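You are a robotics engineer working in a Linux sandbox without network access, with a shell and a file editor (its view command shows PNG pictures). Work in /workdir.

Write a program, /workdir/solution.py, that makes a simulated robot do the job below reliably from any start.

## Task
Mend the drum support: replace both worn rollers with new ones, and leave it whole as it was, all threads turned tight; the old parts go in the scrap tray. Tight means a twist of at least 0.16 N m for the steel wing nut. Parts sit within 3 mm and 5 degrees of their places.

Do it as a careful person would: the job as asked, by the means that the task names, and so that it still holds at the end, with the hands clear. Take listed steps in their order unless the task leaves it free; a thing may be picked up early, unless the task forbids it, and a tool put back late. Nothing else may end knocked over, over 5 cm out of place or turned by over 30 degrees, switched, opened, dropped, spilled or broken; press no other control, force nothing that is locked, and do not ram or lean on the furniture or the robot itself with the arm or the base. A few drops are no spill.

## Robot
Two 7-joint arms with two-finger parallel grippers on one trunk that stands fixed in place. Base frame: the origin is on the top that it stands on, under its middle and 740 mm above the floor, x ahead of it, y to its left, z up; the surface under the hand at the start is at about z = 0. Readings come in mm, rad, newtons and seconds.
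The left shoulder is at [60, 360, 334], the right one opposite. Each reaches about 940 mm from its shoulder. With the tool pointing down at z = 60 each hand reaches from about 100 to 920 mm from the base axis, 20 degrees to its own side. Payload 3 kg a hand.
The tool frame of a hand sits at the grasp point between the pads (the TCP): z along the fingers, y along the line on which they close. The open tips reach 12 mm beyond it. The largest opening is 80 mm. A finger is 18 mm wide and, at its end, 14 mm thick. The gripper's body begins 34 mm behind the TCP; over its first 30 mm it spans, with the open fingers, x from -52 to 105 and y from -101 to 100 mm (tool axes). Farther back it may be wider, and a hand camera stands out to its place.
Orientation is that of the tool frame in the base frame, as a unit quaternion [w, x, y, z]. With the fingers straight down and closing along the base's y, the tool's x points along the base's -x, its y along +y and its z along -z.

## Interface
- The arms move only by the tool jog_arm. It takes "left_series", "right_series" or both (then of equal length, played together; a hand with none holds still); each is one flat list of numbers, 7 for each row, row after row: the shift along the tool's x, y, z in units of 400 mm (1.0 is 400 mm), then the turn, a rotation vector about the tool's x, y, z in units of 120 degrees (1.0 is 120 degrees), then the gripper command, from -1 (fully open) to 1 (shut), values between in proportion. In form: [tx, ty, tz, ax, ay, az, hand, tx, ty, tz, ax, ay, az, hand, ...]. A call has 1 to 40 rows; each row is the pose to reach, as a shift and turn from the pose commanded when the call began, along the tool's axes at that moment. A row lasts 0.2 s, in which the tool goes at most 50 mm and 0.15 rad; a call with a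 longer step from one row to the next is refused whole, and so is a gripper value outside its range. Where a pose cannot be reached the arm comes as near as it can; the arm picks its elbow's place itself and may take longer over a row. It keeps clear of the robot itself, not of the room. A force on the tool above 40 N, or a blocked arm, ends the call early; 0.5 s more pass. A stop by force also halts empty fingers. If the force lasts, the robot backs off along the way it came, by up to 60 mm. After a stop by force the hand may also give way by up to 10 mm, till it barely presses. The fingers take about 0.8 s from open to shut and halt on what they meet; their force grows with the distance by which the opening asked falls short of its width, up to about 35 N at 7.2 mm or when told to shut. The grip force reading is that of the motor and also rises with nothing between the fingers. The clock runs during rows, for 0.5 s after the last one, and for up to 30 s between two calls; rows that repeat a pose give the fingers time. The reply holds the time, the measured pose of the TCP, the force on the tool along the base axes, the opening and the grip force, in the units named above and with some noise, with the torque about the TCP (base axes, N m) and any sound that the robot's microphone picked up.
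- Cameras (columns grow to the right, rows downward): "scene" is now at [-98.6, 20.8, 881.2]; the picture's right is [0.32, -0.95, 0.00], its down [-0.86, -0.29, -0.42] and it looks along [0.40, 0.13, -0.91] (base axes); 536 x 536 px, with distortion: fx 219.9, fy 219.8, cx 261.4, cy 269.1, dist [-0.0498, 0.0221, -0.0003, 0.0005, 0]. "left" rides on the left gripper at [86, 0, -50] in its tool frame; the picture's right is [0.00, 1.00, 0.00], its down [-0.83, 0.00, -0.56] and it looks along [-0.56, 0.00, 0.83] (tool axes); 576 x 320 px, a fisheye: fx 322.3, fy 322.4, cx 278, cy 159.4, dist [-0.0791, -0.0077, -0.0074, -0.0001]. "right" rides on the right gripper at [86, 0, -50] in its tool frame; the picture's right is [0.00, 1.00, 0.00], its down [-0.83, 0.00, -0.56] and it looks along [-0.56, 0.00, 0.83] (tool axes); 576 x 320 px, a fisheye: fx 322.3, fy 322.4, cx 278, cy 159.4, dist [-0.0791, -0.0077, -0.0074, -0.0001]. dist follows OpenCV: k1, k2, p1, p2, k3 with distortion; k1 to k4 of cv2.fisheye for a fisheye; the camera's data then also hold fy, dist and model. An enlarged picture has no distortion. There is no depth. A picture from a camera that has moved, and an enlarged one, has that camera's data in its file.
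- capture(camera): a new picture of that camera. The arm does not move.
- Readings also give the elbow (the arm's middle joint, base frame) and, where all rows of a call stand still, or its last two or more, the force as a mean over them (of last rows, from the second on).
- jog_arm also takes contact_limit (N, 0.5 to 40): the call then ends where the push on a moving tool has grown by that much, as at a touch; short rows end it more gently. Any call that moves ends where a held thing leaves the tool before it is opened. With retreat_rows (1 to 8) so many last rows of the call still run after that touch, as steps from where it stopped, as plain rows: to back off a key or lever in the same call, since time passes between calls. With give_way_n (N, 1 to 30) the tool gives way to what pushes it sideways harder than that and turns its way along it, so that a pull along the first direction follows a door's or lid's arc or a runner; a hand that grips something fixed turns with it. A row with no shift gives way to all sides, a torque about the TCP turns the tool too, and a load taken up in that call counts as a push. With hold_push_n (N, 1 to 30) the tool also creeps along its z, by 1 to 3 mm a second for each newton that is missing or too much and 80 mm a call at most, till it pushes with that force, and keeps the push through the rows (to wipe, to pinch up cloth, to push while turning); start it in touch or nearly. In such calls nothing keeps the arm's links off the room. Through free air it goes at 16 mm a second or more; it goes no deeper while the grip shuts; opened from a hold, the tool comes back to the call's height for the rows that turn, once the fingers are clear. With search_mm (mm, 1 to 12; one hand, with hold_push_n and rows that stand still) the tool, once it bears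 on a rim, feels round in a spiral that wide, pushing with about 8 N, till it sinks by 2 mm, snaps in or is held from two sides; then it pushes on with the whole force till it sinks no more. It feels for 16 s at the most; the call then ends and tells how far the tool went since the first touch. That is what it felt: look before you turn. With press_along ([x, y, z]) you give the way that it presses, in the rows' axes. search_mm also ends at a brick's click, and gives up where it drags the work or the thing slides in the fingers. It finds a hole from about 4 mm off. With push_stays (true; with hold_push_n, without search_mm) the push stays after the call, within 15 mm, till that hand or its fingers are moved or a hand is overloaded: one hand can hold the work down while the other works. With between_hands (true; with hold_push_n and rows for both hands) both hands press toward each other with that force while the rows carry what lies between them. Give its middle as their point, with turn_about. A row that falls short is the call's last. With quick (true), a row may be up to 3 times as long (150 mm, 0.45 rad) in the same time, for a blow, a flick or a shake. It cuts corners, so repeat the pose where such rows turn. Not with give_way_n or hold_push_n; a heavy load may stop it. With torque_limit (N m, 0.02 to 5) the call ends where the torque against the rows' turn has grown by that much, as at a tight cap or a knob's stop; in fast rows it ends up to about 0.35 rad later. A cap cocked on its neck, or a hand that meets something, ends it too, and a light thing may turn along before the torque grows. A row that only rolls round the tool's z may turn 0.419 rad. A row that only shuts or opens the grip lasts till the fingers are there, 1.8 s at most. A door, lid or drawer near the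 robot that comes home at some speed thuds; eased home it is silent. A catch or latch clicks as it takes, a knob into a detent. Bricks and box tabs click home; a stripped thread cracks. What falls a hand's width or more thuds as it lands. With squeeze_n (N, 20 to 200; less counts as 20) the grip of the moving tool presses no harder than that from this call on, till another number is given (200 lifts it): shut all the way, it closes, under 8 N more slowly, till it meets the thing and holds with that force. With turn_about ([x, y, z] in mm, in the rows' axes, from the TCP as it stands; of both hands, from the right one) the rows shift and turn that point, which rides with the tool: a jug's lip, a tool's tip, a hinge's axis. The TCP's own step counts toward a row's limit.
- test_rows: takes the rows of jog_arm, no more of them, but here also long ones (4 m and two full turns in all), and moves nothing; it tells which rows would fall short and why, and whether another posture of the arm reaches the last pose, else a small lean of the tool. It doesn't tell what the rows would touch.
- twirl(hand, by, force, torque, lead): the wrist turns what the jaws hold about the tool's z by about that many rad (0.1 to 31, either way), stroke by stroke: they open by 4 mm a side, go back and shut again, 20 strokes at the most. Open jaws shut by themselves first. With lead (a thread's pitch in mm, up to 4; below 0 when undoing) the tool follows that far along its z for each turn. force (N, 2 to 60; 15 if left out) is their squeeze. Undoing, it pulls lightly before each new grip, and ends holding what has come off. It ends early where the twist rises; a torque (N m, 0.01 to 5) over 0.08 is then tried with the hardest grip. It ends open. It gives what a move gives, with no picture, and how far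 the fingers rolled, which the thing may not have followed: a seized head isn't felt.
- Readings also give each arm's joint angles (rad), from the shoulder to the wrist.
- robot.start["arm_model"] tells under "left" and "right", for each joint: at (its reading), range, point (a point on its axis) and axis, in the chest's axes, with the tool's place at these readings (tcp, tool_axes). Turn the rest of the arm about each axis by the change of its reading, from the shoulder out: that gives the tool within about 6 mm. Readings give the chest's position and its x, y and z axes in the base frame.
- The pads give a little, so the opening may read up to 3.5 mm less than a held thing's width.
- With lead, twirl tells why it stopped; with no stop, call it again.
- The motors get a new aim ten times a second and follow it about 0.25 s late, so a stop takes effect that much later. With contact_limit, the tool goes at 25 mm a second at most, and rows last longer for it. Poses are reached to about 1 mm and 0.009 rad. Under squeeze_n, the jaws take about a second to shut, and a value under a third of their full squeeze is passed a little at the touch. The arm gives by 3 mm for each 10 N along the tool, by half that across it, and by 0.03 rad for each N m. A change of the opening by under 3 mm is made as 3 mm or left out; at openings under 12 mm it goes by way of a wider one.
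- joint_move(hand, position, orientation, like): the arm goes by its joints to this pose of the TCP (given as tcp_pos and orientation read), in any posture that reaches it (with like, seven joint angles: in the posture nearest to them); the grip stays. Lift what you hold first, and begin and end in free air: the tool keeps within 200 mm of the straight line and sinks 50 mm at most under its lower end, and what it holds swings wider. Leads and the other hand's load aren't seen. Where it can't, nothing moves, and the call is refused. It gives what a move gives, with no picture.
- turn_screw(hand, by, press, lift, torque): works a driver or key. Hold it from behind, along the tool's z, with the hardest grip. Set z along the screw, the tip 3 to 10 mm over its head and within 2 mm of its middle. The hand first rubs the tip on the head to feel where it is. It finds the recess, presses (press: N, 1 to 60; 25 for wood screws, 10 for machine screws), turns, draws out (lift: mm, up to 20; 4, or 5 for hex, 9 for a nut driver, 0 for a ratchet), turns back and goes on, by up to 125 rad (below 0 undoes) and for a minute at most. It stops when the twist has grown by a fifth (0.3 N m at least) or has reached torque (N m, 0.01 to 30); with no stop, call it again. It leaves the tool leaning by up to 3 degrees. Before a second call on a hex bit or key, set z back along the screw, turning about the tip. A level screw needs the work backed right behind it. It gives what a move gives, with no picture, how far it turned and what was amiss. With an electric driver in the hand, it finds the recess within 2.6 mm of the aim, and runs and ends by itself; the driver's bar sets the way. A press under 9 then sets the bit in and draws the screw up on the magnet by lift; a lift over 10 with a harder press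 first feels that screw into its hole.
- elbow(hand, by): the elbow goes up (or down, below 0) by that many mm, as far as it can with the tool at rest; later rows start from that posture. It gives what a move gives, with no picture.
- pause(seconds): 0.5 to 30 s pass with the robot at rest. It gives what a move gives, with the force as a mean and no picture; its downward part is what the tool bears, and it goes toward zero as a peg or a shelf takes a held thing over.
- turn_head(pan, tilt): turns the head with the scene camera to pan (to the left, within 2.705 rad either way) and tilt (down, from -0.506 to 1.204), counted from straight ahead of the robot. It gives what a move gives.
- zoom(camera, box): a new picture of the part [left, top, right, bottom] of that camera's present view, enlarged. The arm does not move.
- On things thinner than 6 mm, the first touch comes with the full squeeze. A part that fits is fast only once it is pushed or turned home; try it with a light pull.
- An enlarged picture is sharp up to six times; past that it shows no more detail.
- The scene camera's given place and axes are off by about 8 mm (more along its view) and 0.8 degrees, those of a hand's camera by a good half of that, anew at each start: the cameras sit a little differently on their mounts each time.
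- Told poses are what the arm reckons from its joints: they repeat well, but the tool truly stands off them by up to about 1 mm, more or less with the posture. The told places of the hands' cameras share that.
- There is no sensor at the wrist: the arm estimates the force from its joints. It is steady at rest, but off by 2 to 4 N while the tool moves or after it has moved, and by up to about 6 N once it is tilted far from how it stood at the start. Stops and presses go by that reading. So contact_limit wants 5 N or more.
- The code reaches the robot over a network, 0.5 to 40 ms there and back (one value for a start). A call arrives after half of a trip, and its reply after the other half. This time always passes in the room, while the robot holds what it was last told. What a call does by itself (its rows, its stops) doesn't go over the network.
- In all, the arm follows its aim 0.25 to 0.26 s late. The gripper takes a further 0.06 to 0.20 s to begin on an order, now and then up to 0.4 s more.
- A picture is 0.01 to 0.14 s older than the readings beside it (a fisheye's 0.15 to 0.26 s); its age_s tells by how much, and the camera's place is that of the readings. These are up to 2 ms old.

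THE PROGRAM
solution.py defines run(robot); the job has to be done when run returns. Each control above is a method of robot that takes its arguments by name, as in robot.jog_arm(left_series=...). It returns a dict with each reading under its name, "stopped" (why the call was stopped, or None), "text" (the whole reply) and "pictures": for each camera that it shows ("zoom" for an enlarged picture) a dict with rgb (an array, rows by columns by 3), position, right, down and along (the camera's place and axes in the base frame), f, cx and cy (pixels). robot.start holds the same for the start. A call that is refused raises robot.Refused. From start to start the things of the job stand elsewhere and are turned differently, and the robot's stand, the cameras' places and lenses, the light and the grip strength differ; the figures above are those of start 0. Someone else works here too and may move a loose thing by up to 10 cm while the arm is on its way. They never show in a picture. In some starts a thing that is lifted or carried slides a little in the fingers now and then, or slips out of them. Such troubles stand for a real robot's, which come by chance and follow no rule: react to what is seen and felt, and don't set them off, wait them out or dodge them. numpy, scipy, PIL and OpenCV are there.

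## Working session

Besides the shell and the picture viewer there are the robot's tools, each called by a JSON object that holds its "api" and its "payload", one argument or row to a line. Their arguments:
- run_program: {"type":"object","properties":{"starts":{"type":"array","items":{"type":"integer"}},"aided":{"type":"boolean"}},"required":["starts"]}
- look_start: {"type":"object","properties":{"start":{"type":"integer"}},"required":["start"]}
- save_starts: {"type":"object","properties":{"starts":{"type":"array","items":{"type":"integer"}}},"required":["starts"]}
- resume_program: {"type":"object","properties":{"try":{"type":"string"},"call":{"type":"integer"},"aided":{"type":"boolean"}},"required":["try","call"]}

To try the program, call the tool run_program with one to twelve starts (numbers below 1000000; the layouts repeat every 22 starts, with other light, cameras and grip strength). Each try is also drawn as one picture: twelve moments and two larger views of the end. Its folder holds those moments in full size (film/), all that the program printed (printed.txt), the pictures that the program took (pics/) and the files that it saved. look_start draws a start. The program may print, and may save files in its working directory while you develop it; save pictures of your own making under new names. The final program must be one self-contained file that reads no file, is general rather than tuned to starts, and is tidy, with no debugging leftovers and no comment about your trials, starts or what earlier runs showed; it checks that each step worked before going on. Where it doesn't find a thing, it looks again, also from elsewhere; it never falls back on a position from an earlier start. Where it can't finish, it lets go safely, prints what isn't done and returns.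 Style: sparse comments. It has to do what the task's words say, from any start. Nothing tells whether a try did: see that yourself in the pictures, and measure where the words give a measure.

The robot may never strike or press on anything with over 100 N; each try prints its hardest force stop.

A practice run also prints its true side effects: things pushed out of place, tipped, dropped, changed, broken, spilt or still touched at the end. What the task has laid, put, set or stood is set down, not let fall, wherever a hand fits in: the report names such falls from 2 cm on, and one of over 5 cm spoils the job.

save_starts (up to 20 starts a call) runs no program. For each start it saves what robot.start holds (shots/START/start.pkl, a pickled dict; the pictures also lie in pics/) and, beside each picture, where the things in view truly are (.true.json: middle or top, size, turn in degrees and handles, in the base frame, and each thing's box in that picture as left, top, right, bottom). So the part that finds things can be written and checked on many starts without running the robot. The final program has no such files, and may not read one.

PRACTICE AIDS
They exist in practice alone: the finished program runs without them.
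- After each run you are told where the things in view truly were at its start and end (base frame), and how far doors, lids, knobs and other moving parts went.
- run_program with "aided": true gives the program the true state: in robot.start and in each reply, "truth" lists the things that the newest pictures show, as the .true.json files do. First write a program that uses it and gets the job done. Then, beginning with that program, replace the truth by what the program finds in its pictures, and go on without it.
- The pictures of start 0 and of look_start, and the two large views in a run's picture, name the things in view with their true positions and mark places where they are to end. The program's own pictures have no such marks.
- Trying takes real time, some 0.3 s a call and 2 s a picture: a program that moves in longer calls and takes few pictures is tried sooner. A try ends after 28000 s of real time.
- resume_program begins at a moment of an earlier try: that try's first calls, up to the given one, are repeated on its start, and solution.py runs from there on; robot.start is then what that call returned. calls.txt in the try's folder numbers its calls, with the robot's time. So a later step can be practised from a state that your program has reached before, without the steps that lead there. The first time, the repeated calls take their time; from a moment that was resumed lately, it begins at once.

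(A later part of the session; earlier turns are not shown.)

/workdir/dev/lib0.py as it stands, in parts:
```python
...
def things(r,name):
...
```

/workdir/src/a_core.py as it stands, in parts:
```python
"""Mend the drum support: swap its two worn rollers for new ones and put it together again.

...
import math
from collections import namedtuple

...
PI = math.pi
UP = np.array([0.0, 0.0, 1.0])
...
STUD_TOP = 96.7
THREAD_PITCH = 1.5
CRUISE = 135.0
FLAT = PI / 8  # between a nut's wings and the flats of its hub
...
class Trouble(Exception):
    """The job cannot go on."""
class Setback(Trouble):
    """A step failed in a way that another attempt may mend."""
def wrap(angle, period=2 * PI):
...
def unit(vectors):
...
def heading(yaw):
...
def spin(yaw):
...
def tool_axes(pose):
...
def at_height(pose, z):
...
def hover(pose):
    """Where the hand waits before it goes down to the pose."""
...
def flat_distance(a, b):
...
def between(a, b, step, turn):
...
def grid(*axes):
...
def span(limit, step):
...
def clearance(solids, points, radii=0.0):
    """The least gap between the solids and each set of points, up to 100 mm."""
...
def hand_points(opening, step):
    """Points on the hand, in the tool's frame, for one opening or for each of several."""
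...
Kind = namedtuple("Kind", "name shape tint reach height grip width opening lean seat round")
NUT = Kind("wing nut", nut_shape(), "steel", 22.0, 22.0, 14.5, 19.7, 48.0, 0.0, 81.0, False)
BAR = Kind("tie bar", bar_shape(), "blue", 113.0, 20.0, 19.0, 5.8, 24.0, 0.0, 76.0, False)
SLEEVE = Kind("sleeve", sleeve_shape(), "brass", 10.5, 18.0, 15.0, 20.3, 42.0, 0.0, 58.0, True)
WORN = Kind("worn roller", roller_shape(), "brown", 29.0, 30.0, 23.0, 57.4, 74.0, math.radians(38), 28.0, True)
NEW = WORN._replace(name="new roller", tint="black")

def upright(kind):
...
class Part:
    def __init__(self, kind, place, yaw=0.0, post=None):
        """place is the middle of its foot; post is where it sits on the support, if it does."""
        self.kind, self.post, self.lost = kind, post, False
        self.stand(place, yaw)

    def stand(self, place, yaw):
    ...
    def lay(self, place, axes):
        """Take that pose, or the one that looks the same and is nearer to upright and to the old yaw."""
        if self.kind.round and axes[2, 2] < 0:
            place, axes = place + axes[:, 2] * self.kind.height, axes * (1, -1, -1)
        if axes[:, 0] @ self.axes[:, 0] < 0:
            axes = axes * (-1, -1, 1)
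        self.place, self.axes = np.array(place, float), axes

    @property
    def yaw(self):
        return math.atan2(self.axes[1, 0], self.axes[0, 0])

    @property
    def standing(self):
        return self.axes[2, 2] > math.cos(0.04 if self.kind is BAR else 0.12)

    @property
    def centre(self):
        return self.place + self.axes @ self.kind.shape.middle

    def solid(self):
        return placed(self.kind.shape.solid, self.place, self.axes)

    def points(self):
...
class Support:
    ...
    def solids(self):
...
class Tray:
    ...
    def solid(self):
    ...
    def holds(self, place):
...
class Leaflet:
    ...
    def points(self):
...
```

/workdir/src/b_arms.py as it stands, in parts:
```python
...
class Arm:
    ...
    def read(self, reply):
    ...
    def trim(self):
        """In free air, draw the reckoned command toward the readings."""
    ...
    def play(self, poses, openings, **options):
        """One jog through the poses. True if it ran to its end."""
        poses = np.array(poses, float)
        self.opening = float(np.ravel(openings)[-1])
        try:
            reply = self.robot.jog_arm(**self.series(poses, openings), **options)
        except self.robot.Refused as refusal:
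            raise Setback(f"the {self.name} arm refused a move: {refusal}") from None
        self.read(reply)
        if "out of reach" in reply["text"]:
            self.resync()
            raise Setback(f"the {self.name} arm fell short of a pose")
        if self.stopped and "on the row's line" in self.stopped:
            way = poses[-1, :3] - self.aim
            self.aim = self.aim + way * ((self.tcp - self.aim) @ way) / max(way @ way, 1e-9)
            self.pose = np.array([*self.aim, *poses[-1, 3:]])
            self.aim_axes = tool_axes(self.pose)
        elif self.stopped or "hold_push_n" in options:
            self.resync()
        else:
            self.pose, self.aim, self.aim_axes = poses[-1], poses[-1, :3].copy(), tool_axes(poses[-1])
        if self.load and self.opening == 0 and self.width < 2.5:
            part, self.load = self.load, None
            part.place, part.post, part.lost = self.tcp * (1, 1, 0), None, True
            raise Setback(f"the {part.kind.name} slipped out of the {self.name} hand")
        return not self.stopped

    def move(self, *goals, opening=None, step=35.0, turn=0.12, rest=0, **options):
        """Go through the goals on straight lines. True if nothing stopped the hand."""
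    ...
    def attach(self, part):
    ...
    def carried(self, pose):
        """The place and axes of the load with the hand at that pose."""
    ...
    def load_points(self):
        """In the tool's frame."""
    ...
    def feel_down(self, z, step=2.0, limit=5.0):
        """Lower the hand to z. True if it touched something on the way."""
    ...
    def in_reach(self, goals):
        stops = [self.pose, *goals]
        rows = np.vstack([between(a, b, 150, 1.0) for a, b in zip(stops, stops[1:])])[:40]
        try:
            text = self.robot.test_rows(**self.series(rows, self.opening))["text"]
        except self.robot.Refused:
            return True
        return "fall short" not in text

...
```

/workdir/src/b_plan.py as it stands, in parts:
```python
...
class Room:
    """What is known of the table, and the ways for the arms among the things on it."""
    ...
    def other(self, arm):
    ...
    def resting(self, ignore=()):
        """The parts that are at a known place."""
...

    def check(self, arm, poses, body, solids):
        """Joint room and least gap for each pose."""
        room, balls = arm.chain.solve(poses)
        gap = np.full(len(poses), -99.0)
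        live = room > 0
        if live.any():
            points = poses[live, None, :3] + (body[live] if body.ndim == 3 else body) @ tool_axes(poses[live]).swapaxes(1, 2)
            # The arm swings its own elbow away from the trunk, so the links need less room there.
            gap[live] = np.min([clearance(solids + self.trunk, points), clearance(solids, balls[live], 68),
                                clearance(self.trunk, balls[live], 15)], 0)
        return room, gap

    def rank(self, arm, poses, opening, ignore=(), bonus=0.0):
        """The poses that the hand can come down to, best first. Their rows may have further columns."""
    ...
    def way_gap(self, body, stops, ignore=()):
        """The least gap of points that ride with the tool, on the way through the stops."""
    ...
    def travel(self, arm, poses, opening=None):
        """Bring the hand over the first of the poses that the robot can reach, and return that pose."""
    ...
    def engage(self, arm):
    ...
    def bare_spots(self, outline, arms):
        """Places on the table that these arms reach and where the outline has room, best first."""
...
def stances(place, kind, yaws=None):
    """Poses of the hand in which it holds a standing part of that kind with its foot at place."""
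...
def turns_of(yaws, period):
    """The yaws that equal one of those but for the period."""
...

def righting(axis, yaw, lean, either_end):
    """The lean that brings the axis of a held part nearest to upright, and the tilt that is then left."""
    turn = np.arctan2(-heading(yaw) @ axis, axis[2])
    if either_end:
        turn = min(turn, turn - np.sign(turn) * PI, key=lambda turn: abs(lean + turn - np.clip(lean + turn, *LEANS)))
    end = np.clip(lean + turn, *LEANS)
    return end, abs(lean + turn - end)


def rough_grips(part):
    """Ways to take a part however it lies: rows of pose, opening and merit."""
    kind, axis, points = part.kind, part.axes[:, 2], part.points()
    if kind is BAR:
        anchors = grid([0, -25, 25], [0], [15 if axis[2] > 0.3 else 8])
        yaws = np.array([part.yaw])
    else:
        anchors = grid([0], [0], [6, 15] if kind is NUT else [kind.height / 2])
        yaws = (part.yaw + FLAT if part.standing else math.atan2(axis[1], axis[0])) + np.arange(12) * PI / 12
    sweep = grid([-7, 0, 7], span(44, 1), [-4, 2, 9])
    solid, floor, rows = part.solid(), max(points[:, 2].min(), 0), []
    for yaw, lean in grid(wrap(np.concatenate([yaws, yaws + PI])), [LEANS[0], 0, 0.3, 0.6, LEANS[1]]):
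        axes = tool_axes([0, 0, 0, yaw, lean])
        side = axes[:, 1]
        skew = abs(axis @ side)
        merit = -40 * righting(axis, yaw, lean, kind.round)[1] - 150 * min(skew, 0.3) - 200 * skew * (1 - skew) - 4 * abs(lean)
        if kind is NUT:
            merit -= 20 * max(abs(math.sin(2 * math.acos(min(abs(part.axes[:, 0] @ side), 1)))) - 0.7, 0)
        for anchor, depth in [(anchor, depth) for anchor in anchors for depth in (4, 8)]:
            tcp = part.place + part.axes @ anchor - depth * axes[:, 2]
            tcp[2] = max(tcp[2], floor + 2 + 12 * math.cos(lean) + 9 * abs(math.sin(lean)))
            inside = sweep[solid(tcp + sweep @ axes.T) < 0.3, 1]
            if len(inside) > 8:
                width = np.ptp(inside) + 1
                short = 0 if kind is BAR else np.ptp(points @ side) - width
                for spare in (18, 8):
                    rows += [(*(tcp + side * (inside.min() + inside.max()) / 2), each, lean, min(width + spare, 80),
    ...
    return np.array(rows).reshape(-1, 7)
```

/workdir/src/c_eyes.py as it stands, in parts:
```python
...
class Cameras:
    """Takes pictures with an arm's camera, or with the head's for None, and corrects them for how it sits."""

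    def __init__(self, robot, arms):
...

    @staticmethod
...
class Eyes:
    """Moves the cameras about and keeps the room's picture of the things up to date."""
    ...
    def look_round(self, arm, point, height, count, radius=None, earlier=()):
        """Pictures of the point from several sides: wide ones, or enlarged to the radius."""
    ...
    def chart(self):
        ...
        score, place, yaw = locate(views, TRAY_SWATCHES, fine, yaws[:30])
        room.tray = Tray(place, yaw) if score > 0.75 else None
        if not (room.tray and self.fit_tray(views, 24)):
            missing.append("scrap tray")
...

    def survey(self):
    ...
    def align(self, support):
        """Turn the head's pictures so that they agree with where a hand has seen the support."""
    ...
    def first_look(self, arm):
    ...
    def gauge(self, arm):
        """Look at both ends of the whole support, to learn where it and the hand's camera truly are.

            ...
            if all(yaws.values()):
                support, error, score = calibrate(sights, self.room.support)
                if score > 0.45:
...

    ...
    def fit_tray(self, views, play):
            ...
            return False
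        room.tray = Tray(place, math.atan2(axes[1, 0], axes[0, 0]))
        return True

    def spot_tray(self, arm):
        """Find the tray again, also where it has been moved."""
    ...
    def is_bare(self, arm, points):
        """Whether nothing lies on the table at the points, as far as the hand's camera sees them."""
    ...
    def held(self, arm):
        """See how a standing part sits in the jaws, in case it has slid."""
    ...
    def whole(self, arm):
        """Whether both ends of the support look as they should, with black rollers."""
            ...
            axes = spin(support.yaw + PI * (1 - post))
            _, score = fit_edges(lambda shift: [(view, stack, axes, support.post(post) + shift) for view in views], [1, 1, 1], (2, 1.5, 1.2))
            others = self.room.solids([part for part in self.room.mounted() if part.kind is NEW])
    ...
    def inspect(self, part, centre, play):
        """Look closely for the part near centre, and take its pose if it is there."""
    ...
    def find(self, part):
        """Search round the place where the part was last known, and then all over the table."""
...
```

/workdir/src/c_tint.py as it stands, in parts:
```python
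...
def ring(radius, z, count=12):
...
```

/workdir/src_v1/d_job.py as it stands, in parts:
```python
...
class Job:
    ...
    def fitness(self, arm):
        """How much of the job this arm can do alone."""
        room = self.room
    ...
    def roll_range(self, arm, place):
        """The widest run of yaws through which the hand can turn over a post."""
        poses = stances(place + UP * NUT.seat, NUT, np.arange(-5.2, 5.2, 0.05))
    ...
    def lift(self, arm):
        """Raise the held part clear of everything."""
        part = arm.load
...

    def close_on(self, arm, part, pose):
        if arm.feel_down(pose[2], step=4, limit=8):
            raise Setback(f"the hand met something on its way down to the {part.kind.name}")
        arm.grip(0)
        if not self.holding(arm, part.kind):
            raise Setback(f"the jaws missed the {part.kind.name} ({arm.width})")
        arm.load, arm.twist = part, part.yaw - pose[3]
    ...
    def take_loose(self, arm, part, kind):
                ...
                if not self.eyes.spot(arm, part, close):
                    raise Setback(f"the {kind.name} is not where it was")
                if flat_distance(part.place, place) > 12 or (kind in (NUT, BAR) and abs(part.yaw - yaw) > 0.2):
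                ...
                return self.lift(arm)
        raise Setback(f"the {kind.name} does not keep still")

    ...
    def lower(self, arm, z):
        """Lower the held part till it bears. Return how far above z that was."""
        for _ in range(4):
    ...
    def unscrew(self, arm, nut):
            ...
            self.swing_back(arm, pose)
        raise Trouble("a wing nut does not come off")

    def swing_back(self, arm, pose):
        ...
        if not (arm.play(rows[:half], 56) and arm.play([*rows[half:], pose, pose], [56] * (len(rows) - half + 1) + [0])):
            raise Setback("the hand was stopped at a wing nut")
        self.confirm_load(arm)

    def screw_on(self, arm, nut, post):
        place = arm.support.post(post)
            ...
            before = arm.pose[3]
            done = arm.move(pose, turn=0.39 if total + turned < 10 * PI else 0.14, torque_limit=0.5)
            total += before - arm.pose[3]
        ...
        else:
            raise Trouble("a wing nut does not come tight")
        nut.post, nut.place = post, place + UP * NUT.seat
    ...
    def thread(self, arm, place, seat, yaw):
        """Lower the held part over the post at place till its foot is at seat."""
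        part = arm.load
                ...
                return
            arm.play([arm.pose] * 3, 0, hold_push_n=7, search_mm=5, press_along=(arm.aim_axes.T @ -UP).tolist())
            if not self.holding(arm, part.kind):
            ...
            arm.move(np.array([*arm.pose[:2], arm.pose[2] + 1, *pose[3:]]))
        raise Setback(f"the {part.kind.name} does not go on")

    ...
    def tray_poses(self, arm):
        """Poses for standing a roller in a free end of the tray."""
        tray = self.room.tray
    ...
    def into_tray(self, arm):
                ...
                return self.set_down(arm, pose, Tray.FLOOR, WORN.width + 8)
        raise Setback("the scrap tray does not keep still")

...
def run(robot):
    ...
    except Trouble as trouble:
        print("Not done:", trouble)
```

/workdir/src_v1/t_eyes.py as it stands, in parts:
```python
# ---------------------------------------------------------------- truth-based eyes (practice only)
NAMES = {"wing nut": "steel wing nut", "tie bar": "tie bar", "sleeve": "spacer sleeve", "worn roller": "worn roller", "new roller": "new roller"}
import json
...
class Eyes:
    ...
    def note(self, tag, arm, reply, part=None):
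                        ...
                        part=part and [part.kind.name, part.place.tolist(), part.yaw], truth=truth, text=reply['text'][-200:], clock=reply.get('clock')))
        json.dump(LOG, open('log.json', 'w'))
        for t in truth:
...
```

```bash
cd /workdir && python - <<'E'
def rep(a,b):
    global s
    assert s.count(a)==1,(s.count(a),a)
    s=s.replace(a,b)
p='src/a_core.py'; s=open(p).read()
rep("self.kind, self.post, self.lost = kind, post, False","self.kind, self.post, self.lost, self.done = kind, post, False, False")
rep('''    @property
    def centre(self):''','''    @property
    def crest(self):
        """The direction that a lean of the hand can turn upright; the bar can only be levelled along its length."""
        return unit(UP - self.axes[:, 0] * self.axes[2, 0]) if self.kind is BAR else self.axes[:, 2]

    @property
    def centre(self):''')
open(p,'w').write(s)
p='src/b_plan.py'; s=open(p).read()
rep('''def righting(axis, yaw, lean, either_end):
    """The lean that brings the axis of a held part nearest to upright, and the tilt that is then left."""
    turn = np.arctan2(-heading(yaw) @ axis, axis[2])
    if either_end:''','''def righting(part, yaw, lean):
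    """The lean that brings a held part nearest to upright, and the tilt that is then left."""
    turn = np.arctan2(-heading(yaw) @ part.crest, part.crest[2])
    if part.kind.round:''')
rep("kind, axis, points = part.kind, part.axes[:, 2], part.points()","kind, axis, points = part.kind, part.crest, part.points()")
rep("[15 if axis[2] > 0.3 else 8]","[15 if part.axes[2, 2] > 0.3 else 8]")
rep("righting(axis, yaw, lean, kind.round)[1]","righting(part, yaw, lean)[1]")
rep('''    def check(self, arm''','''    def move_tray(self, tray):
        for part in self.parts:
            if self.tray.holds(part.centre):
                part.place = tray.centre + spin(wrap(tray.yaw - self.tray.yaw, PI)) @ (part.place - self.tray.centre)
        self.tray = tray

    def check(self, arm''')
open(p,'w').write(s)
p='src/c_eyes.py'; s=open(p).read()
rep("        room.tray = Tray(place, math.atan2(axes[1, 0], axes[0, 0]))\n","        room.move_tray(Tray(place, math.atan2(axes[1, 0], axes[0, 0])))\n")
rep("            room.tray = Tray(place, yaw)\n            self.fit","            room.move_tray(Tray(place, yaw))\n            self.fit")
open(p,'w').write(s)
E
cat > src/d_hands.py <<'E'


# ---------------------------------------------------------------- handling

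class Hands:
    """Taking, carrying and placing the parts."""

    def __init__(self, room, eyes):
        self.room, self.eyes = room, eyes

    # ---- taking hold

    def grip_poses(self, arm, part, kind, ignore=()):
        """Poses for holding a standing part in the usual way, best first."""
        yaws = None if kind.round else turns_of([part.yaw + FLAT, part.yaw - FLAT] if kind is NUT else [part.yaw], PI)
        below = self.room.mounted() if part.post is not None and not kind.lean else []
        return self.room.rank(arm, stances(part.place, kind, yaws), kind.opening, [part, *below, *ignore])

    def can_take(self, arm, part, kind, ignore=()):
        return part.standing and len(self.grip_poses(arm, part, kind, ignore)) > 0

    @staticmethod
    def confirm_load(arm):
        kind = arm.load.kind
        if arm.stopped or abs(arm.width - kind.width) > 2.5:
            raise Setback(f"the {kind.name} is not safe in the hand: {arm.stopped or 'it has turned in the jaws'}")

    @staticmethod
    def close_on(arm, part, pose, width, play):
        """Come down to the pose and shut the jaws on a part of about that width."""
        opening = arm.opening
        part.lost, part.done = True, False
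        if arm.feel_down(pose[2], step=4, limit=8):
            raise Setback(f"the hand met something on its way down to the {part.kind.name}")
        arm.grip(0)
        if abs(arm.width - width) > play or arm.width < 2.5:
            arm.grip(opening)
            raise Setback(f"the jaws missed the {part.kind.name}")
        part.lost = False

    def grasp(self, arm, part, pose):
        kind = part.kind
        self.close_on(arm, part, pose, kind.width, 2.5)
        square = wrap(pose[3] - FLAT - part.yaw, PI / 4) if kind is NUT else wrap(pose[3] - part.yaw, PI) * (kind is BAR)
        part.stand(pose[:3] - UP * kind.grip - heading(pose[3]) * (2.0 if pose[4] else 0.0), part.yaw + square)
        arm.attach(part)

    @staticmethod
    def lift(arm):
        """Raise the held part clear of everything."""
        part = arm.load
        hang = -(arm.load_points() @ arm.aim_axes[2]).min()
        if not arm.move(at_height(arm.pose, max(hover(arm.pose)[2], STUD_TOP + 14 + hang)), step=8 if part.post is not None else 15):
            raise Setback(f"the {part.kind.name} does not come up: {arm.stopped}")
        part.post = None

    def take(self, arm, part, kind):
        self.room.engage(arm)
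        if part.post is None:
            self.take_loose(arm, part, kind)
        elif kind is NUT:
            self.unscrew(arm, part)
        else:
            part.place = at_height(arm.support.post(part.post), part.place[2])
            pose = self.room.travel(arm, self.grip_poses(arm, part, kind), kind.opening)
            arm.move(at_height(pose, pose[2] + 24), step=12)
            self.grasp(arm, part, pose)
        self.lift(arm)
        self.confirm_load(arm)

    def take_loose(self, arm, part, kind):
        for _ in range(4):
            pose = self.room.travel(arm, self.grip_poses(arm, part, kind), kind.opening)
            place, yaw = part.place.copy(), part.yaw
            for play in (24, 6):
                if not self.eyes.spot(arm, part, play):
                    part.lost = True
                    raise Setback(f"the {kind.name} is not where it was")
                turned = 0 if kind.round else wrap(part.yaw - yaw, PI)
                if flat_distance(part.place, place) > 12 or abs(turned) > 0.2:
                    break
                aim = stances(part.place, kind, [pose[3] + turned])[0]
                arm.move(at_height(aim, arm.pose[2]), at_height(aim, part.place[2] + kind.height + 32), step=20, rest=2)
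            else:
                return self.grasp(arm, part, aim)
        raise Setback(f"the {kind.name} does not keep still")

    def rough_ways(self, arm, part, ignore=()):
        """Clear ways to take a part however it lies: the pose, the opening, and a pose to draw it out to."""
        room, rows = self.room, rough_grips(part)
        slides = np.vstack([np.zeros(3), *(ring(radius, 0, 8) for radius in (12, 25, 40))]) + 2 * UP
        for row in room.rank(arm, rows, rows[:, 5], ignore, rows[:, 6])[:30]:
            pose, opening = row[:5], row[5]
            if room.way_gap(hand_points(opening, 9), [hover(pose), pose], ignore) > 1:
                body = np.vstack([hand_points(opening - 8, 12), (part.points() - pose[:3]) @ tool_axes(pose)])
                for out in pose + np.pad(slides, ((0, 0), (0, 2))):
                    if room.way_gap(body, [at_height(pose, out[2]), out, hover(out)], [part, *ignore]) > -2:
                        yield pose, opening, out
                        break

    def take_rough(self, arm, part):
        """True if this arm has taken the part."""
        for _, (pose, opening, out) in zip(range(6), self.rough_ways(arm, part)):
            self.room.engage(arm)
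            try:
                self.room.travel(arm, [pose], opening)
            except OutOfReach:
                continue
            arm.move(at_height(pose, min(arm.pose[2], max(pose[2], part.points()[:, 2].max()) + 25)), step=15)
            self.close_on(arm, part, pose, opening / 2, opening / 2 - 1)
            arm.attach(part)
            arm.move(at_height(pose, out[2]), out, step=5)
            self.lift(arm)
            return True
        return False

    # ---- letting go

    @staticmethod
    def release(arm, opening):
        arm.load = None
        arm.grip(opening)
        arm.move(at_height(arm.pose, arm.pose[2] + 24), step=8)
        arm.move(at_height(arm.pose, max(CRUISE, arm.pose[2])))

    @staticmethod
    def lower(arm, z):
        """Lower the held part till it bears. Return how far above z that was."""
        for _ in range(4):
            before = arm.pose[2]
            if not arm.feel_down(z - 5) or arm.pose[2] < z + 2.5 or arm.pose[2] > before - 2.2:
                break
            arm.move(at_height(arm.pose, arm.pose[2] + 1.5))
        arm.stopped = None
        return arm.tcp[2] - z

    def set_down(self, arm, pose, floor, opening):
        part = arm.load
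        if not arm.move(at_height(pose, arm.pose[2]), at_height(pose, pose[2] + (36 if floor else 14)), step=20):
            raise Setback(f"the {part.kind.name} met something on its way down")
        high = self.lower(arm, pose[2])
        part.place, part.axes = arm.carried(pose)
        part.lost = not part.standing or abs(high) > 6
        if not part.lost:
            part.stand(at_height(part.place, floor), part.yaw)
        self.release(arm, opening)

    def set_aside(self, arm, takers=()):
        """Put the held part on a bare spot, as near to upright as can be, where the takers (arm, kind) can have it."""
        room, part = self.room, arm.load
        kind, yaw = part.kind, arm.pose[3]
        part.place, part.axes = arm.carried(arm.pose)
        lean = arm.pose[4] if part.standing else righting(part, *arm.pose[3:])[0]
        opening = min(80, max(kind.opening, arm.width + 16))
        load, hand = (points @ tool_axes([0, 0, 0, 0, lean]).T for points in (arm.load_points(), hand_points(arm.width, 20)))
        foot = at_height((load.min(0) + load.max(0)) / 2, min(load[:, 2].min(), hand[:, 2].min()))
        along = yaw + wrap(room.support.yaw - yaw, PI)
        for yaws in np.array([[along], [yaw], [yaw + 0.8], [yaw - 0.8]]) if kind is BAR else [np.arange(-5.0, 5.0, PI / 24)]:
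            outline = (load - foot) @ spin(yaws[0]).T if kind is BAR else ring(kind.reach + 12 * (not part.standing), 10)
            for spot in room.bare_spots(outline, [arm, *(taker for taker, _ in takers)]):
                poses = room.rank(arm, np.column_stack([spot - spin(yaws) @ foot, yaws, np.full(len(yaws), lean)]), opening)
                if not len(poses):
                    continue
                there = Part(kind, spot, part.yaw + poses[0, 3] - yaw)
                if not all(self.can_take(taker, there, way) for taker, way in takers):
                    continue
                try:
                    pose = room.travel(arm, poses[:1])
                except OutOfReach:
                    continue
                if self.eyes.is_bare(arm, spot + np.vstack([outline * (1, 1, 0), grid(span(36, 6), span(36, 6), [0])])):
                    return self.set_down(arm, pose, 0.0, opening)
        raise Trouble(f"there is no room on the table for the {kind.name}")

    def free(self, arm):
        """Put down safely whatever the hand holds, and take the hand out from among the things."""
        part = arm.load
        if part:
            try:
                if part.post is None:
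                    self.lift(arm)
                    self.set_aside(arm)
            except Trouble:
                pass
            if arm.load:
                self.lower(arm, 15)
                part.place, part.axes = arm.carried(arm.pose)
                self.release(arm, min(80, max(part.kind.opening, arm.width + 12)))
            part.lost = True
        if arm.pose[2] < CRUISE - 3:
            arm.move(hover(arm.pose), step=10)

    # ---- putting parts on the posts

    def thread(self, arm, place, seat, yaw):
        """Lower the held part over the post at place till its foot is at seat."""
        part = arm.load
        for _ in range(3):
            self.eyes.held(arm)
            pose = np.array([0, 0, 0, yaw, np.clip(righting(part, *arm.pose[3:])[0], arm.pose[4] - 0.3, arm.pose[4] + 0.3)])
            pose[:3] = place - arm.carried(pose)[0]
            goal, top = pose[2] + seat, pose[2] + STUD_TOP + 5
            arm.move(at_height(pose, max(arm.pose[2], top)), at_height(pose, top), step=8)
            for feels in range(4):
                self.confirm_load(arm)
                if abs(self.lower(arm, goal)) < (3.5 if part.kind is NUT else 5.5):
                    return self.confirm_load(arm)
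                if feels < 3:
                    arm.play([arm.pose] * 3, 0, hold_push_n=7, search_mm=5, press_along=(arm.aim_axes.T @ -UP).tolist())
                    arm.move(np.array([*arm.pose[:2], arm.pose[2] + 1, *pose[3:]]))
            arm.move(at_height(arm.pose, top + 12), step=8, rest=2)
            arm.trim()
        raise Setback(f"the {part.kind.name} does not go on")

    def put_on(self, arm, part, post):
        room, kind = self.room, part.kind
        place = arm.support.post(post)
        there = Part(kind, place + UP * kind.seat, arm.support.yaw, post)
        poses = self.grip_poses(arm, there, kind)
        if kind is BAR:
            flipped = np.cos(part.yaw + poses[:, 3] - arm.pose[3] - there.yaw) < 0
            poses = poses[np.argsort(flipped, kind="stable")]
        pose = room.travel(arm, poses)
        self.thread(arm, place, kind.seat, pose[3])
        part.stand(there.place, there.yaw)
        part.post, part.done = post, True
        self.release(arm, kind.opening)

    # ---- the wing nuts

    def roll_range(self, arm, place):
        """The widest run of yaws through which the hand can turn over a post."""
        poses = stances(at_height(place, NUT.seat), NUT, np.arange(-5.2, 5.2, 0.05))
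        room, gap = self.room.check(arm, poses, hand_points(60, 25), self.room.solids(self.room.mounted()))
        good = np.concatenate([[0], (room > 0.1) & (gap > 5), [0]])
        runs = np.flatnonzero(np.diff(good)).reshape(-1, 2)
        if not len(runs):
            return np.zeros(2)
        first, end = runs[np.diff(runs).argmax()]
        return poses[[first, end - 1], 3]

    def over_nut(self, arm, place, grip_yaw, opening=None):
        """Go over a post at that yaw or its opposite. Return the pose, and the lower end of a half turn that holds it."""
        low, high = self.roll_range(arm, place)
        starts = np.arange(low, high - PI, 0.02)
        into = (grip_yaw - starts) % PI
        scores = np.minimum(np.minimum(starts - low, high - PI - starts), 0.4) + np.minimum(into, 1.7) - 3 * np.maximum(into - 2.9, 0)
        order = np.argsort(-scores)
        pose = self.room.travel(arm, stances(place, NUT, (starts + into)[order]), opening)
        return pose, starts[order][np.abs((starts + into)[order] - pose[3]) < 0.01][0]

    def turn_nut(self, arm, yaw, **options):
        """Roll the hand to yaw, following the thread. True if nothing stopped it."""
        nut, before = arm.load, arm.pose[3]
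        free = arm.move(arm.pose + (yaw - before) * np.array([0, 0, THREAD_PITCH / (2 * PI), 1, 0]), **options)
        turned = arm.pose[3] - before
        nut.stand(nut.place + UP * turned * THREAD_PITCH / (2 * PI), nut.yaw + turned)
        return free

    def swing_back(self, arm, yaw):
        """Let go of the nut, roll to yaw and grip it again."""
        pose = stances(arm.load.place, NUT, [yaw])[0]
        rows = np.vstack([arm.pose, between(arm.pose, pose, 5, 0.4)])
        half = len(rows) // 2 + 1
        if not (arm.play(rows[:half], 56) and arm.play([*rows[half:], pose, pose], [56] * (len(rows) - half + 1) + [0])):
            raise Setback("the hand was stopped at a wing nut")
        self.confirm_load(arm)
        arm.attach(arm.load)

    def unscrew(self, arm, nut):
        nut.place = at_height(arm.support.post(nut.post), nut.place[2])
        pose, start = self.over_nut(arm, nut.place, nut.yaw + FLAT, 56)
        arm.move(at_height(pose, pose[2] + 24), step=12)
        self.grasp(arm, nut, pose)
        for stroke in range(20):
            self.turn_nut(arm, start + PI, turn=0.39 if stroke else 0.2)
            self.confirm_load(arm)
            if nut.place[2] > NUT.seat + 7:
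                pose, z = arm.pose, arm.tcp[2]
                arm.move(at_height(pose, pose[2] + 4), rest=2)
                if arm.tcp[2] - z > 2.2:
                    return
                arm.move(pose)
            self.swing_back(arm, start)
        raise Setback("a wing nut does not come off")

    def screw_on(self, arm, nut, post):
        place = arm.support.post(post)
        grip = arm.support.yaw + arm.pose[3] - nut.yaw
        pose, start = self.over_nut(arm, place + UP * NUT.seat, grip)
        self.thread(arm, place, NUT.seat + 9, pose[3])
        nut.stand(place + UP * (NUT.seat + 9), arm.support.yaw)
        nut.post, stalls = post, 0
        while nut.place[2] > NUT.seat - 3 and stalls < 3:
            left = nut.place[2] - NUT.seat
            if self.turn_nut(arm, start, turn=0.39 if left > 2 else 0.14, torque_limit=0.5):
                self.confirm_load(arm)
                self.swing_back(arm, start + PI)
            elif nut.place[2] < NUT.seat + 1:
                nut.done = True
                return self.release(arm, 56)
            else:
                stalls += 1
        raise Setback("a wing nut does not come tight")

    # ---- the scrap tray

    def tray_poses(self, arm):
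        """Poses for standing a roller in a free end of the tray."""
        tray = self.room.tray
        inside = [part for part in self.room.resting() if tray.holds(part.centre)]
        spots = tray.centre + grid([-38, -34, -30, 30, 34, 38] if inside else [-35, 35], [0], [Tray.FLOOR]) @ spin(tray.yaw).T
        space = clearance([tray.solid()] + [part.solid() for part in inside], spots[:, None] + WORN.shape.points)
        poses = [stances(spot, upright(WORN), np.arange(-5.0, 5.0, PI / 36)) for spot in spots]
        space = np.repeat(space, len(poses[0]))
        return self.room.rank(arm, np.vstack(poses)[space > 2], WORN.width + 8, bonus=3 * np.minimum(space[space > 2], 8))

    def into_tray(self, arm):
        room, part = self.room, arm.load
        for _ in range(4):
            tray = room.tray
            pose = room.travel(arm, self.tray_poses(arm))
            self.eyes.spot_tray(arm)
            if flat_distance(room.tray.centre, tray.centre) < 2 and abs(wrap(room.tray.yaw - tray.yaw, PI)) < 0.03:
                self.eyes.held(arm)
                pose[:3] += pose[:3] - UP * WORN.grip - arm.carried(pose)[0]
                self.set_down(arm, pose, Tray.FLOOR, WORN.width + 8)
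                part.done = not part.lost
                return
        raise Setback("the scrap tray does not keep still")
E
cat > src/e_job.py <<'E'


# ---------------------------------------------------------------- the job

Step = namedtuple("Step", "text action")


class Job:
    def __init__(self, robot):
        self.room = Room([Arm(robot, "left"), Arm(robot, "right")])
        self.eyes = Eyes(robot, self.room)
        self.hands = Hands(self.room, self.eyes)
        self.worker, self.checked = None, False
        self.worn, self.fittings = [], []

    def prepare(self):
        room, eyes = self.room, self.eyes
        eyes.survey()
        far, near = sorted(room.arms, key=lambda arm: -flat_distance(room.support.centre, arm.chain.shoulder))
        eyes.first_look(far)
        eyes.gauge(far)
        eyes.align(far.support)
        yaws = eyes.gauge(near)
        support = room.support = near.support
        nuts = [Part(NUT, support.post(i) + UP * NUT.seat, yaws[i], i) for i in (0, 1)]
        bar = Part(BAR, support.centre + UP * BAR.seat, support.yaw, 0.5)
        sleeves, self.worn = ([Part(kind, support.post(i) + UP * kind.seat, 0.0, i) for i in (0, 1)] for kind in (SLEEVE, WORN))
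        new = [Part(NEW, place) for place in eyes.rollers]
        room.parts = [*nuts, bar, *sleeves, *self.worn, *new]
        self.fittings = [*zip(new, (0, 1)), *zip(sleeves, (0, 1)), (bar, 0.5), *zip(nuts, (0, 1))]
        self.worker = max(room.arms, key=lambda arm: self.fitness(arm, new))

    def fitness(self, arm, new):
        """How much of the job this arm can do alone."""
        hands, posts = self.hands, [self.room.support.post(i) for i in (0, 1)]
        turns = min(np.ptp(hands.roll_range(arm, post)) for post in posts) > 1.25 * PI
        reaches = sum(hands.can_take(arm, part, NEW) for part in new) + 2 * (len(hands.tray_poses(arm)) > 0)
        return 100 * turns + reaches - flat_distance(np.array(posts), arm.chain.shoulder).max() / 300

    def taker(self, part):
        """The arm that is to put the part in its place, and the way in which it holds it."""
        if part.kind is not WORN:
            return self.worker, part.kind
        return self.worker if len(self.hands.tray_poses(self.worker)) else self.room.other(self.worker), upright(WORN)

    # ---- steps

    def remove(self, part):
        taker = self.taker(part)
        self.hands.take(self.worker, part, part.kind)
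        self.hands.set_aside(self.worker, [taker])

    def shift(self, part, depth=0):
        """Move a loose part to where its taker can have it, turning it toward upright."""
        hands, taker = self.hands, self.taker(part)
        arms = taker[0], self.room.other(taker[0])
        for arm in arms:
            for kind in (upright(part.kind), part.kind):
                if hands.can_take(arm, part, kind):
                    hands.take(arm, part, kind)
                    return hands.set_aside(arm, [taker])
        for arm in arms:
            if hands.take_rough(arm, part):
                hands.set_aside(arm, [taker])
                part.lost = True
                return self.eyes.inspect(part, part.centre, 16)
        if part.kind is WORN and self.room.tray.holds(part.centre):
            part.done = True
        else:
            self.make_room(part, depth)

    def make_room(self, part, depth):
        """Move away what keeps the hands from a part."""
        room = self.room
        near = [other for other in room.resting([part]) if other.solid()(part.points()).min() < 70]
        mounted = sorted(room.mounted(), key=lambda other: -other.place[2])
        groups = [[other] for other in near if other.post is None and depth < 2] + [near + mounted] * bool(set(near) & set(mounted))
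        for group in groups:
            if any(next(self.hands.rough_ways(arm, part, group), None) for arm in room.arms):
                return self.remove(mounted[0]) if len(group) > 1 else self.shift(group[0], depth + 1)
        raise Trouble(f"no hand can get at the {part.kind.name}")

    def scrap(self, part):
        arm, kind = self.taker(part)
        if not self.hands.can_take(arm, part, kind):
            return self.shift(part)
        self.hands.take(arm, part, kind)
        self.hands.into_tray(arm)

    def fit(self, part, post):
        hands, arm, kind = self.hands, self.worker, part.kind
        if not hands.can_take(arm, part, kind):
            arm, there = self.room.other(arm), Part(kind, self.room.support.post(post) + UP * kind.seat, 0.0, post)
            if not (kind is NEW and hands.can_take(arm, part, kind) and hands.can_take(arm, there, kind)):
                return self.shift(part)
        hands.take(arm, part, kind)
        if kind is NUT:
            hands.screw_on(arm, part, post)
        else:
            hands.put_on(arm, part, post)

    def check(self):
        """Look over the finished work."""
        room, eyes = self.room, self.eyes
        if not (eyes.whole(self.worker) or eyes.whole(room.other(self.worker))):
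            raise Trouble("the support does not look as it should")
        arm = min(room.arms, key=lambda arm: abs(flat_distance(room.tray.centre, arm.chain.shoulder) - 480))
        if eyes.look_round(arm, room.tray.centre, 170, 1):
            eyes.spot_tray(arm)
            for part in self.worn:
                if part.standing and not eyes.spot(arm, part, 12):
                    eyes.find(part)
                part.done = room.tray.holds(part.centre)
        self.checked = all(part.done for part in self.worn)

    def steps(self):
        """What is still to do, in its order."""
        room = self.room
        for part in room.parts:
            if part.lost:
                yield Step(f"find the {part.kind.name}", partial(self.eyes.find, part))
            elif part.post is None and not part.done and (part.place[2] > 1 or not part.standing):
                yield Step(f"stand the {part.kind.name} on the table", partial(self.shift, part))
        lowest = min([part.place[2] for part in room.mounted() if not part.done], default=np.inf)
        for part in sorted(room.mounted(), key=lambda part: -part.place[2]):
            if not part.done or part.place[2] > lowest + 3:
                yield Step(f"take off the {part.kind.name}", partial(self.remove, part))
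        for part in self.worn:
            if not part.done:
                yield Step("put the worn roller in the scrap tray", partial(self.scrap, part))
        for part, post in self.fittings:
            if not part.done:
                yield Step(f"fit the {part.kind.name}", partial(self.fit, part, post))
        if not self.checked:
            yield Step("check the work", self.check)

    def work(self):
        self.prepare()
        setbacks = 0
        for _ in range(70):
            step = next(self.steps(), None)
            if step is None:
                return
            print("Next:", step.text)
            try:
                step.action()
            except Setback as setback:
                print("Setback:", setback)
                setbacks += 1
                if setbacks == 14:
                    break
                for arm in self.room.arms:
                    self.hands.free(arm)
        raise Trouble("too much has gone wrong")

    def withdraw(self):
        for action in (self.hands.free, self.room.park):
            for arm in self.room.arms:
                try:
                    action(arm)
                except Trouble as trouble:
                    print("While withdrawing:", trouble)


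def run(robot):
    job = Job(robot)
    try:
        job.work()
        print("The drum support is mended.")
    except (Trouble, robot.Refused) as trouble:
        print(f"Stopped: {trouble}.")
        print("Not done:", "; ".join(step.text for step in job.steps()) if job.fittings else "the whole job")
    if job.room.support:
        job.withdraw()
E
sed -i 's/^from collections import namedtuple$/from collections import namedtuple\nfrom functools import partial/' src/a_core.py
rm src/d_job.py; mv src/t_eyes.py dev/old_t_eyes.py
cat > dev/trace.py <<'E'


# ================================================================ practice tracing
import json, pickle, time as _time
LOG, _STATE = [], {}
NAMES = {"wing nut": "steel wing nut", "tie bar": "tie bar", "sleeve": "spacer sleeve", "worn roller": "worn roller", "new roller": "new roller"}
_log = open('trace.txt', 'w')
def say(*a):
    print(*a, file=_log, flush=True)
def R(x, n=1):
    return np.round(np.asarray(x, float), n).tolist()

class Spy:
    def __init__(self, robot):
        self._r, self.start, self.Refused, self.n, self.truth, self.pics = robot, robot.start, robot.Refused, 0, {}, 0
    def __getattr__(self, name):
        f = getattr(self._r, name)
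        def call(**k):
            self.n += 1
            try:
                r = f(**k)
            except self.Refused as e:
                say('  REFUSED', self.n, name, e); raise
            if r.get('truth'): self.truth = r['truth']
            elif r.get('pictures'): self.truth = []
            if r.get('stopped') and not ("on the row's line" in r['stopped']): say('  stop', self.n, r['stopped'][:150])
            if name == 'test_rows' and 'fall short' in r['text']: say('  test', self.n, r['text'][:160])
            if 'search_mm' in k: say('  search', self.n, r['text'][:170].replace('\n', ' '))
            if 'torque_limit' in k and r.get('stopped'): say('  torque', r['left_wrist_torque'], r['right_wrist_torque'])
            return r
        return call

def truth_of(kind, near):
    T = [t for t in (SPY.truth or []) if t['name'] == NAMES[kind.name] and 'centre' in t]
    return min(T, key=lambda t: np.linalg.norm(np.array(t['centre']) - near), default=None)

def versus(part):
    t = truth_of(part.kind, part.centre)
    own = f"{R(part.centre)} tilt {math.degrees(math.acos(min(1, part.axes[2, 2]))):.0f}"
    return own + (f" err {R(part.centre - t['centre'])} true tilt {t['tilt']}" if t else '')

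def wrap_method(cls, name, after):
    f = cls.__dict__[name]; static = isinstance(f, staticmethod); f = f.__func__ if static else f
    def g(*a, **k):
        r = f(*a, **k); after(r, *a, **k); return r
    setattr(cls, name, staticmethod(g) if static else g)

def wrap_function(name, after):
    f = globals()[name]
    def g(*a, **k):
        r = f(*a, **k); after(r, *a, **k); return r
    globals()[name] = g

def _view(r, self, picture, arm):
    if 'SPY' in globals() and hasattr(self, 'first'):
        LOG.append(dict(n=SPY.n, arm=arm and arm.name, tcp=arm and arm.tcp.tolist(), axes=arm and arm.axes.tolist(), width=arm and arm.width, error=self.errors.get(arm, np.zeros(6)).tolist(), truth=SPY.truth))
        json.dump(LOG, open('log.json', 'w'))
wrap_method(Cameras, 'view', _view)
wrap_function('locate', lambda r, views, sw, *a: say('  locate', sw[0][0], round(r[0], 2), R(r[1][:2], 0), round(math.degrees(r[2]))))
wrap_function('calibrate', lambda r, *a: say('  calibrate', SPY.n, R(r[0].centre), R(r[1][:3]), R(np.degrees(r[1][3:]), 2), round(r[2], 2)))
wrap_function('match', lambda r, *a, **k: _STATE.update(score=round(r[0][0], 2)))
wrap_function('tinted', lambda r, *a, **k: _STATE.update(tint=round(float(r), 2)))
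wrap_function('fit_edges', lambda r, *a, **k: _STATE.update(edges=round(r[1], 2)))
wrap_method(Eyes, 'gauge', lambda r, s, arm: say('  nut yaws', R(np.degrees(wrap(np.array(r) - arm.support.yaw, PI)))))
wrap_method(Eyes, 'fit_tray', lambda r, s, *a: say('  tray', SPY.n, r, _STATE.get('score'), R(s.room.tray.centre[:2]), round(math.degrees(s.room.tray.yaw), 1)))
wrap_method(Eyes, 'spot', lambda r, s, arm, part, play: say('  spot', SPY.n, r, _STATE['score'], _STATE['tint'], versus(part)))
wrap_method(Eyes, 'held', lambda r, s, arm: say('  held', SPY.n, _STATE['score'], R((arm.load.place - arm.aim) @ spin(arm.pose[3]) + UP * arm.load.kind.grip), versus(arm.load)))
wrap_method(Eyes, 'is_bare', lambda r, *a: r or say('  NOT BARE', SPY.n))
wrap_method(Eyes, 'whole', lambda r, *a: say('  whole', SPY.n, r, _STATE['edges'], _STATE['tint']))
wrap_method(Eyes, 'examine', lambda r, s, views, part, c, play, pitch: say('  examine', SPY.n, len(views), R(c, 0), 'credit', round(r[0], 2), R(r[2] + r[1] @ part.kind.shape.middle, 0), 'tilt', round(math.degrees(math.acos(min(1, r[1][2, 2]))))))
wrap_method(Eyes, 'inspect', lambda r, s, part, *a: say('  inspect', SPY.n, r, versus(part), 'post', part.post))
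wrap_method(Hands, 'lower', lambda r, arm, z: say('  lower', SPY.n, round(r, 1)))
wrap_method(Hands, 'close_on', lambda r, arm, part, pose, *a: say('  closed', SPY.n, arm.name, R(pose, 2), arm.width))
wrap_method(Hands, 'screw_on', lambda r, s, arm, nut, post: say('  tight at', SPY.n, round(nut.place[2], 2)))
_print, _run = print, run
def print(*a, **k):
    if 'file' in k: return _print(*a, **k)
    say(SPY.n, *a)
    if a[0] != 'Next:': _print(SPY.n, *a)
def run(robot):
    global SPY
    SPY = Spy(robot)
    return (globals().get('experiment') or _run)(SPY)
E
cat > build.sh <<'E'
#!/bin/bash
# build.sh [extra files...] : writes solution.py
cd /workdir; cat src/a_core.py src/b_arms.py src/b_plan.py src/c_view.py src/c_tint.py src/c_eyes.py src/d_hands.py src/e_job.py "$@" > solution.py; python -m py_compile solution.py && wc -l solution.py
E
chmod +x build.sh; ./build.sh dev/trace.py; python -m pyflakes solution.py 2>&1 | head; cat dev/mock.py
```

```text
2136 solution.py
python3.13: No module named pyflakes
import sys,os,json,pickle,time,math,types,io,contextlib,traceback
import numpy as np
from scipy.spatial.transform import Rotation as Rot
S=types.ModuleType('S')
exec(compile(''.join(open(f'/workdir/src/{n}.py').read() for n in ('a_core','b_plan','t_eyes','d_job')),'/tmp/sol.py','exec'),S.__dict__)
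open('/tmp/sol.py','w').write(''.join(open(f'/workdir/src/{n}.py').read() for n in ('a_core','b_plan','t_eyes','d_job')))
S.json=types.SimpleNamespace(dump=lambda *a:None)
W={'steel wing nut':19.7,'tie bar':5.8,'spacer sleeve':20.3,'worn roller':57.4,'new roller':57.4}
SEAT={'steel wing nut':90,'tie bar':76,'spacer sleeve':58,'worn roller':28,'new roller':28}
class Robot:
    class Refused(Exception): pass
    def __init__(s,n,jitter=0):
        s.start=pickle.load(open(f'/workdir/shots/{n}/start.pkl','rb'))
        s.th=json.load(open(f'/workdir/shots/{n}/pics/000_scene.true.json'))['things']; s.start['truth']=s.th
        s.posts=[np.array(t['centre'][:2]) for t in s.th if t['name']=='worn roller']; s.posts.append(sum(s.posts)/2)
        s.tray=[dict(centre=t['top']) for t in s.th if t['name']=='drum scrap'][0]
        s.st={}; s.calls=0; s.log=[]
        for h in ('left','right'):
            q=s.start[h+'_orientation']
            s.st[h]=dict(p=np.array(s.start[h+'_tcp_pos']),R=Rot.from_quat([*q[1:],q[0]]).as_matrix(),w=80,held=None,yaw=0.0,chain=S.Chain(s.start['arm_model'][h],np.array(s.start['chest position'])),q=np.array(s.start[h+'_joint angles']))
        for t in s.th:
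            if t['name']=='steel wing nut': t['turn']=0.0
    def reply(s,stopped=None,text=''):
        s.calls+=1; r=dict(stopped=stopped,text=text,clock=0,truth=json.loads(json.dumps(s.th)))
        for h,a in s.st.items():
            q=Rot.from_matrix(a['R']).as_quat(); p=a['p'].copy(); t=a['held']
            if t and t.get('turn') is not None: p[2]=95.5+t['turn']*1.5/6.283
            r.update({h+'_tcp_pos':p,h+'_orientation':[q[3],*q[:3]],h+'_gripper_width':a['w'],h+'_joint angles':a['q']})
        return r
    def capture(s,**k): return s.reply()
    zoom=capture; elbow=capture; pause=capture
    def test_rows(s,**k): return s.reply()
    def jog_arm(s,**k):
        h='left' if 'left_series' in k else 'right'; a=s.st[h]; rows=np.array(k[h+'_series']).reshape(-1,7); assert len(rows)<=40
        p0,R0=a['p'].copy(),a['R'].copy(); stop=None
        for r in rows:
            p=p0+R0@r[:3]*400; R=R0@Rot.from_rotvec(r[3:6]*2.0944).as_matrix(); w=40*(1-r[6])
            rv=Rot.from_matrix(a['R'].T@R).as_rotvec(); assert np.linalg.norm(p-a['p'])<=50 and (np.linalg.norm(rv)<=.15 or (abs(rv[2])<.419 and np.linalg.norm(rv[:2])<.01)),(p-a['p'],rv)
            dy=S.wrap(math.atan2(R[1,1],R[0,1])-math.pi/2-a['yaw']); t=a['held']
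            if t and w>W[t['name']]: a['held']=t=None
            if t:
                if t.get('turn') is not None:
                    if t['turn']+dy<-0.01: stop='the torque grew'; break
                    t['turn']+=dy; t['centre'][2]=92+t['turn']*1.5/6.283
                    if t['turn']>12*math.pi-.01: t['turn']=None
                if t.get('turn') is None:
                    c=p+S.spin(a['yaw']+dy)@a['off']; on=min(np.linalg.norm(c[:2]-x) for x in s.posts)<3
                    floor=SEAT[t['name']] if on else (4 if np.linalg.norm(c[:2]-s.tray['centre'][:2])<50 else 0); hh=t['size'][2]/2
                    if c[2]-hh<floor-.3 and p[2]<a['p'][2]:
                        assert 'contact_limit' in k,'crash'
                        p[2]+=floor-(c[2]-hh); c[2]=floor+hh; stop="on the row's line"
                        if on and 'nut' in t['name']: t['turn']=12*math.pi-.02
                    t['centre']=c.tolist(); t['foot_top_z']=[c[2]-hh,c[2]+hh]
                t['yaw']+=math.degrees(dy)
            a['p'],a['R']=p,R; a['yaw']+=dy; a['q']=np.array([0,0,0,0,0,0,a['yaw']*a['chain'].senses[1]])
            if not t:
                a['w']=w
                for t in s.th:
                    if t['name'] in W and w<W[t['name']] and np.linalg.norm(p[:2]-t['centre'][:2])<5 and (abs(p[2]-t['centre'][2]-5)<9 or (t.get('turn') is not None and p[2]<108)):
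                        a['held']=t; a['w']=W[t['name']]; a['off']=(t['centre']-p)@S.spin(a['yaw']); s.log.append((h[0],t['name'][-6:])); break
            if stop: break
        lean=math.asin(a['R'][2,0]); a['q']=a['chain'].joints_for(np.array([[*a['p'],a['yaw'],lean]]))[0][0]
        return s.reply(stop)
if __name__=='__main__':
    os.chdir('/tmp')
    for n in map(int,sys.argv[1:]):
        r=Robot(n); t=time.process_time(); o=io.StringIO()
        with contextlib.redirect_stdout(o):
            try: S.run(r)
            except Exception: print('Not done',traceback.format_exc())
        L=o.getvalue(); bad=[l for l in L.split('\n') if l.startswith(('setback','worker'))]
        print(n,r.calls,'calls',round(time.process_time()-t),'s',bad,L[L.find('Not done'):] if 'Not done' in L else 'OK',''.join(x[0] for x in r.log if x[1]=='roller'))
        if len(sys.argv)==2: print(L)
```

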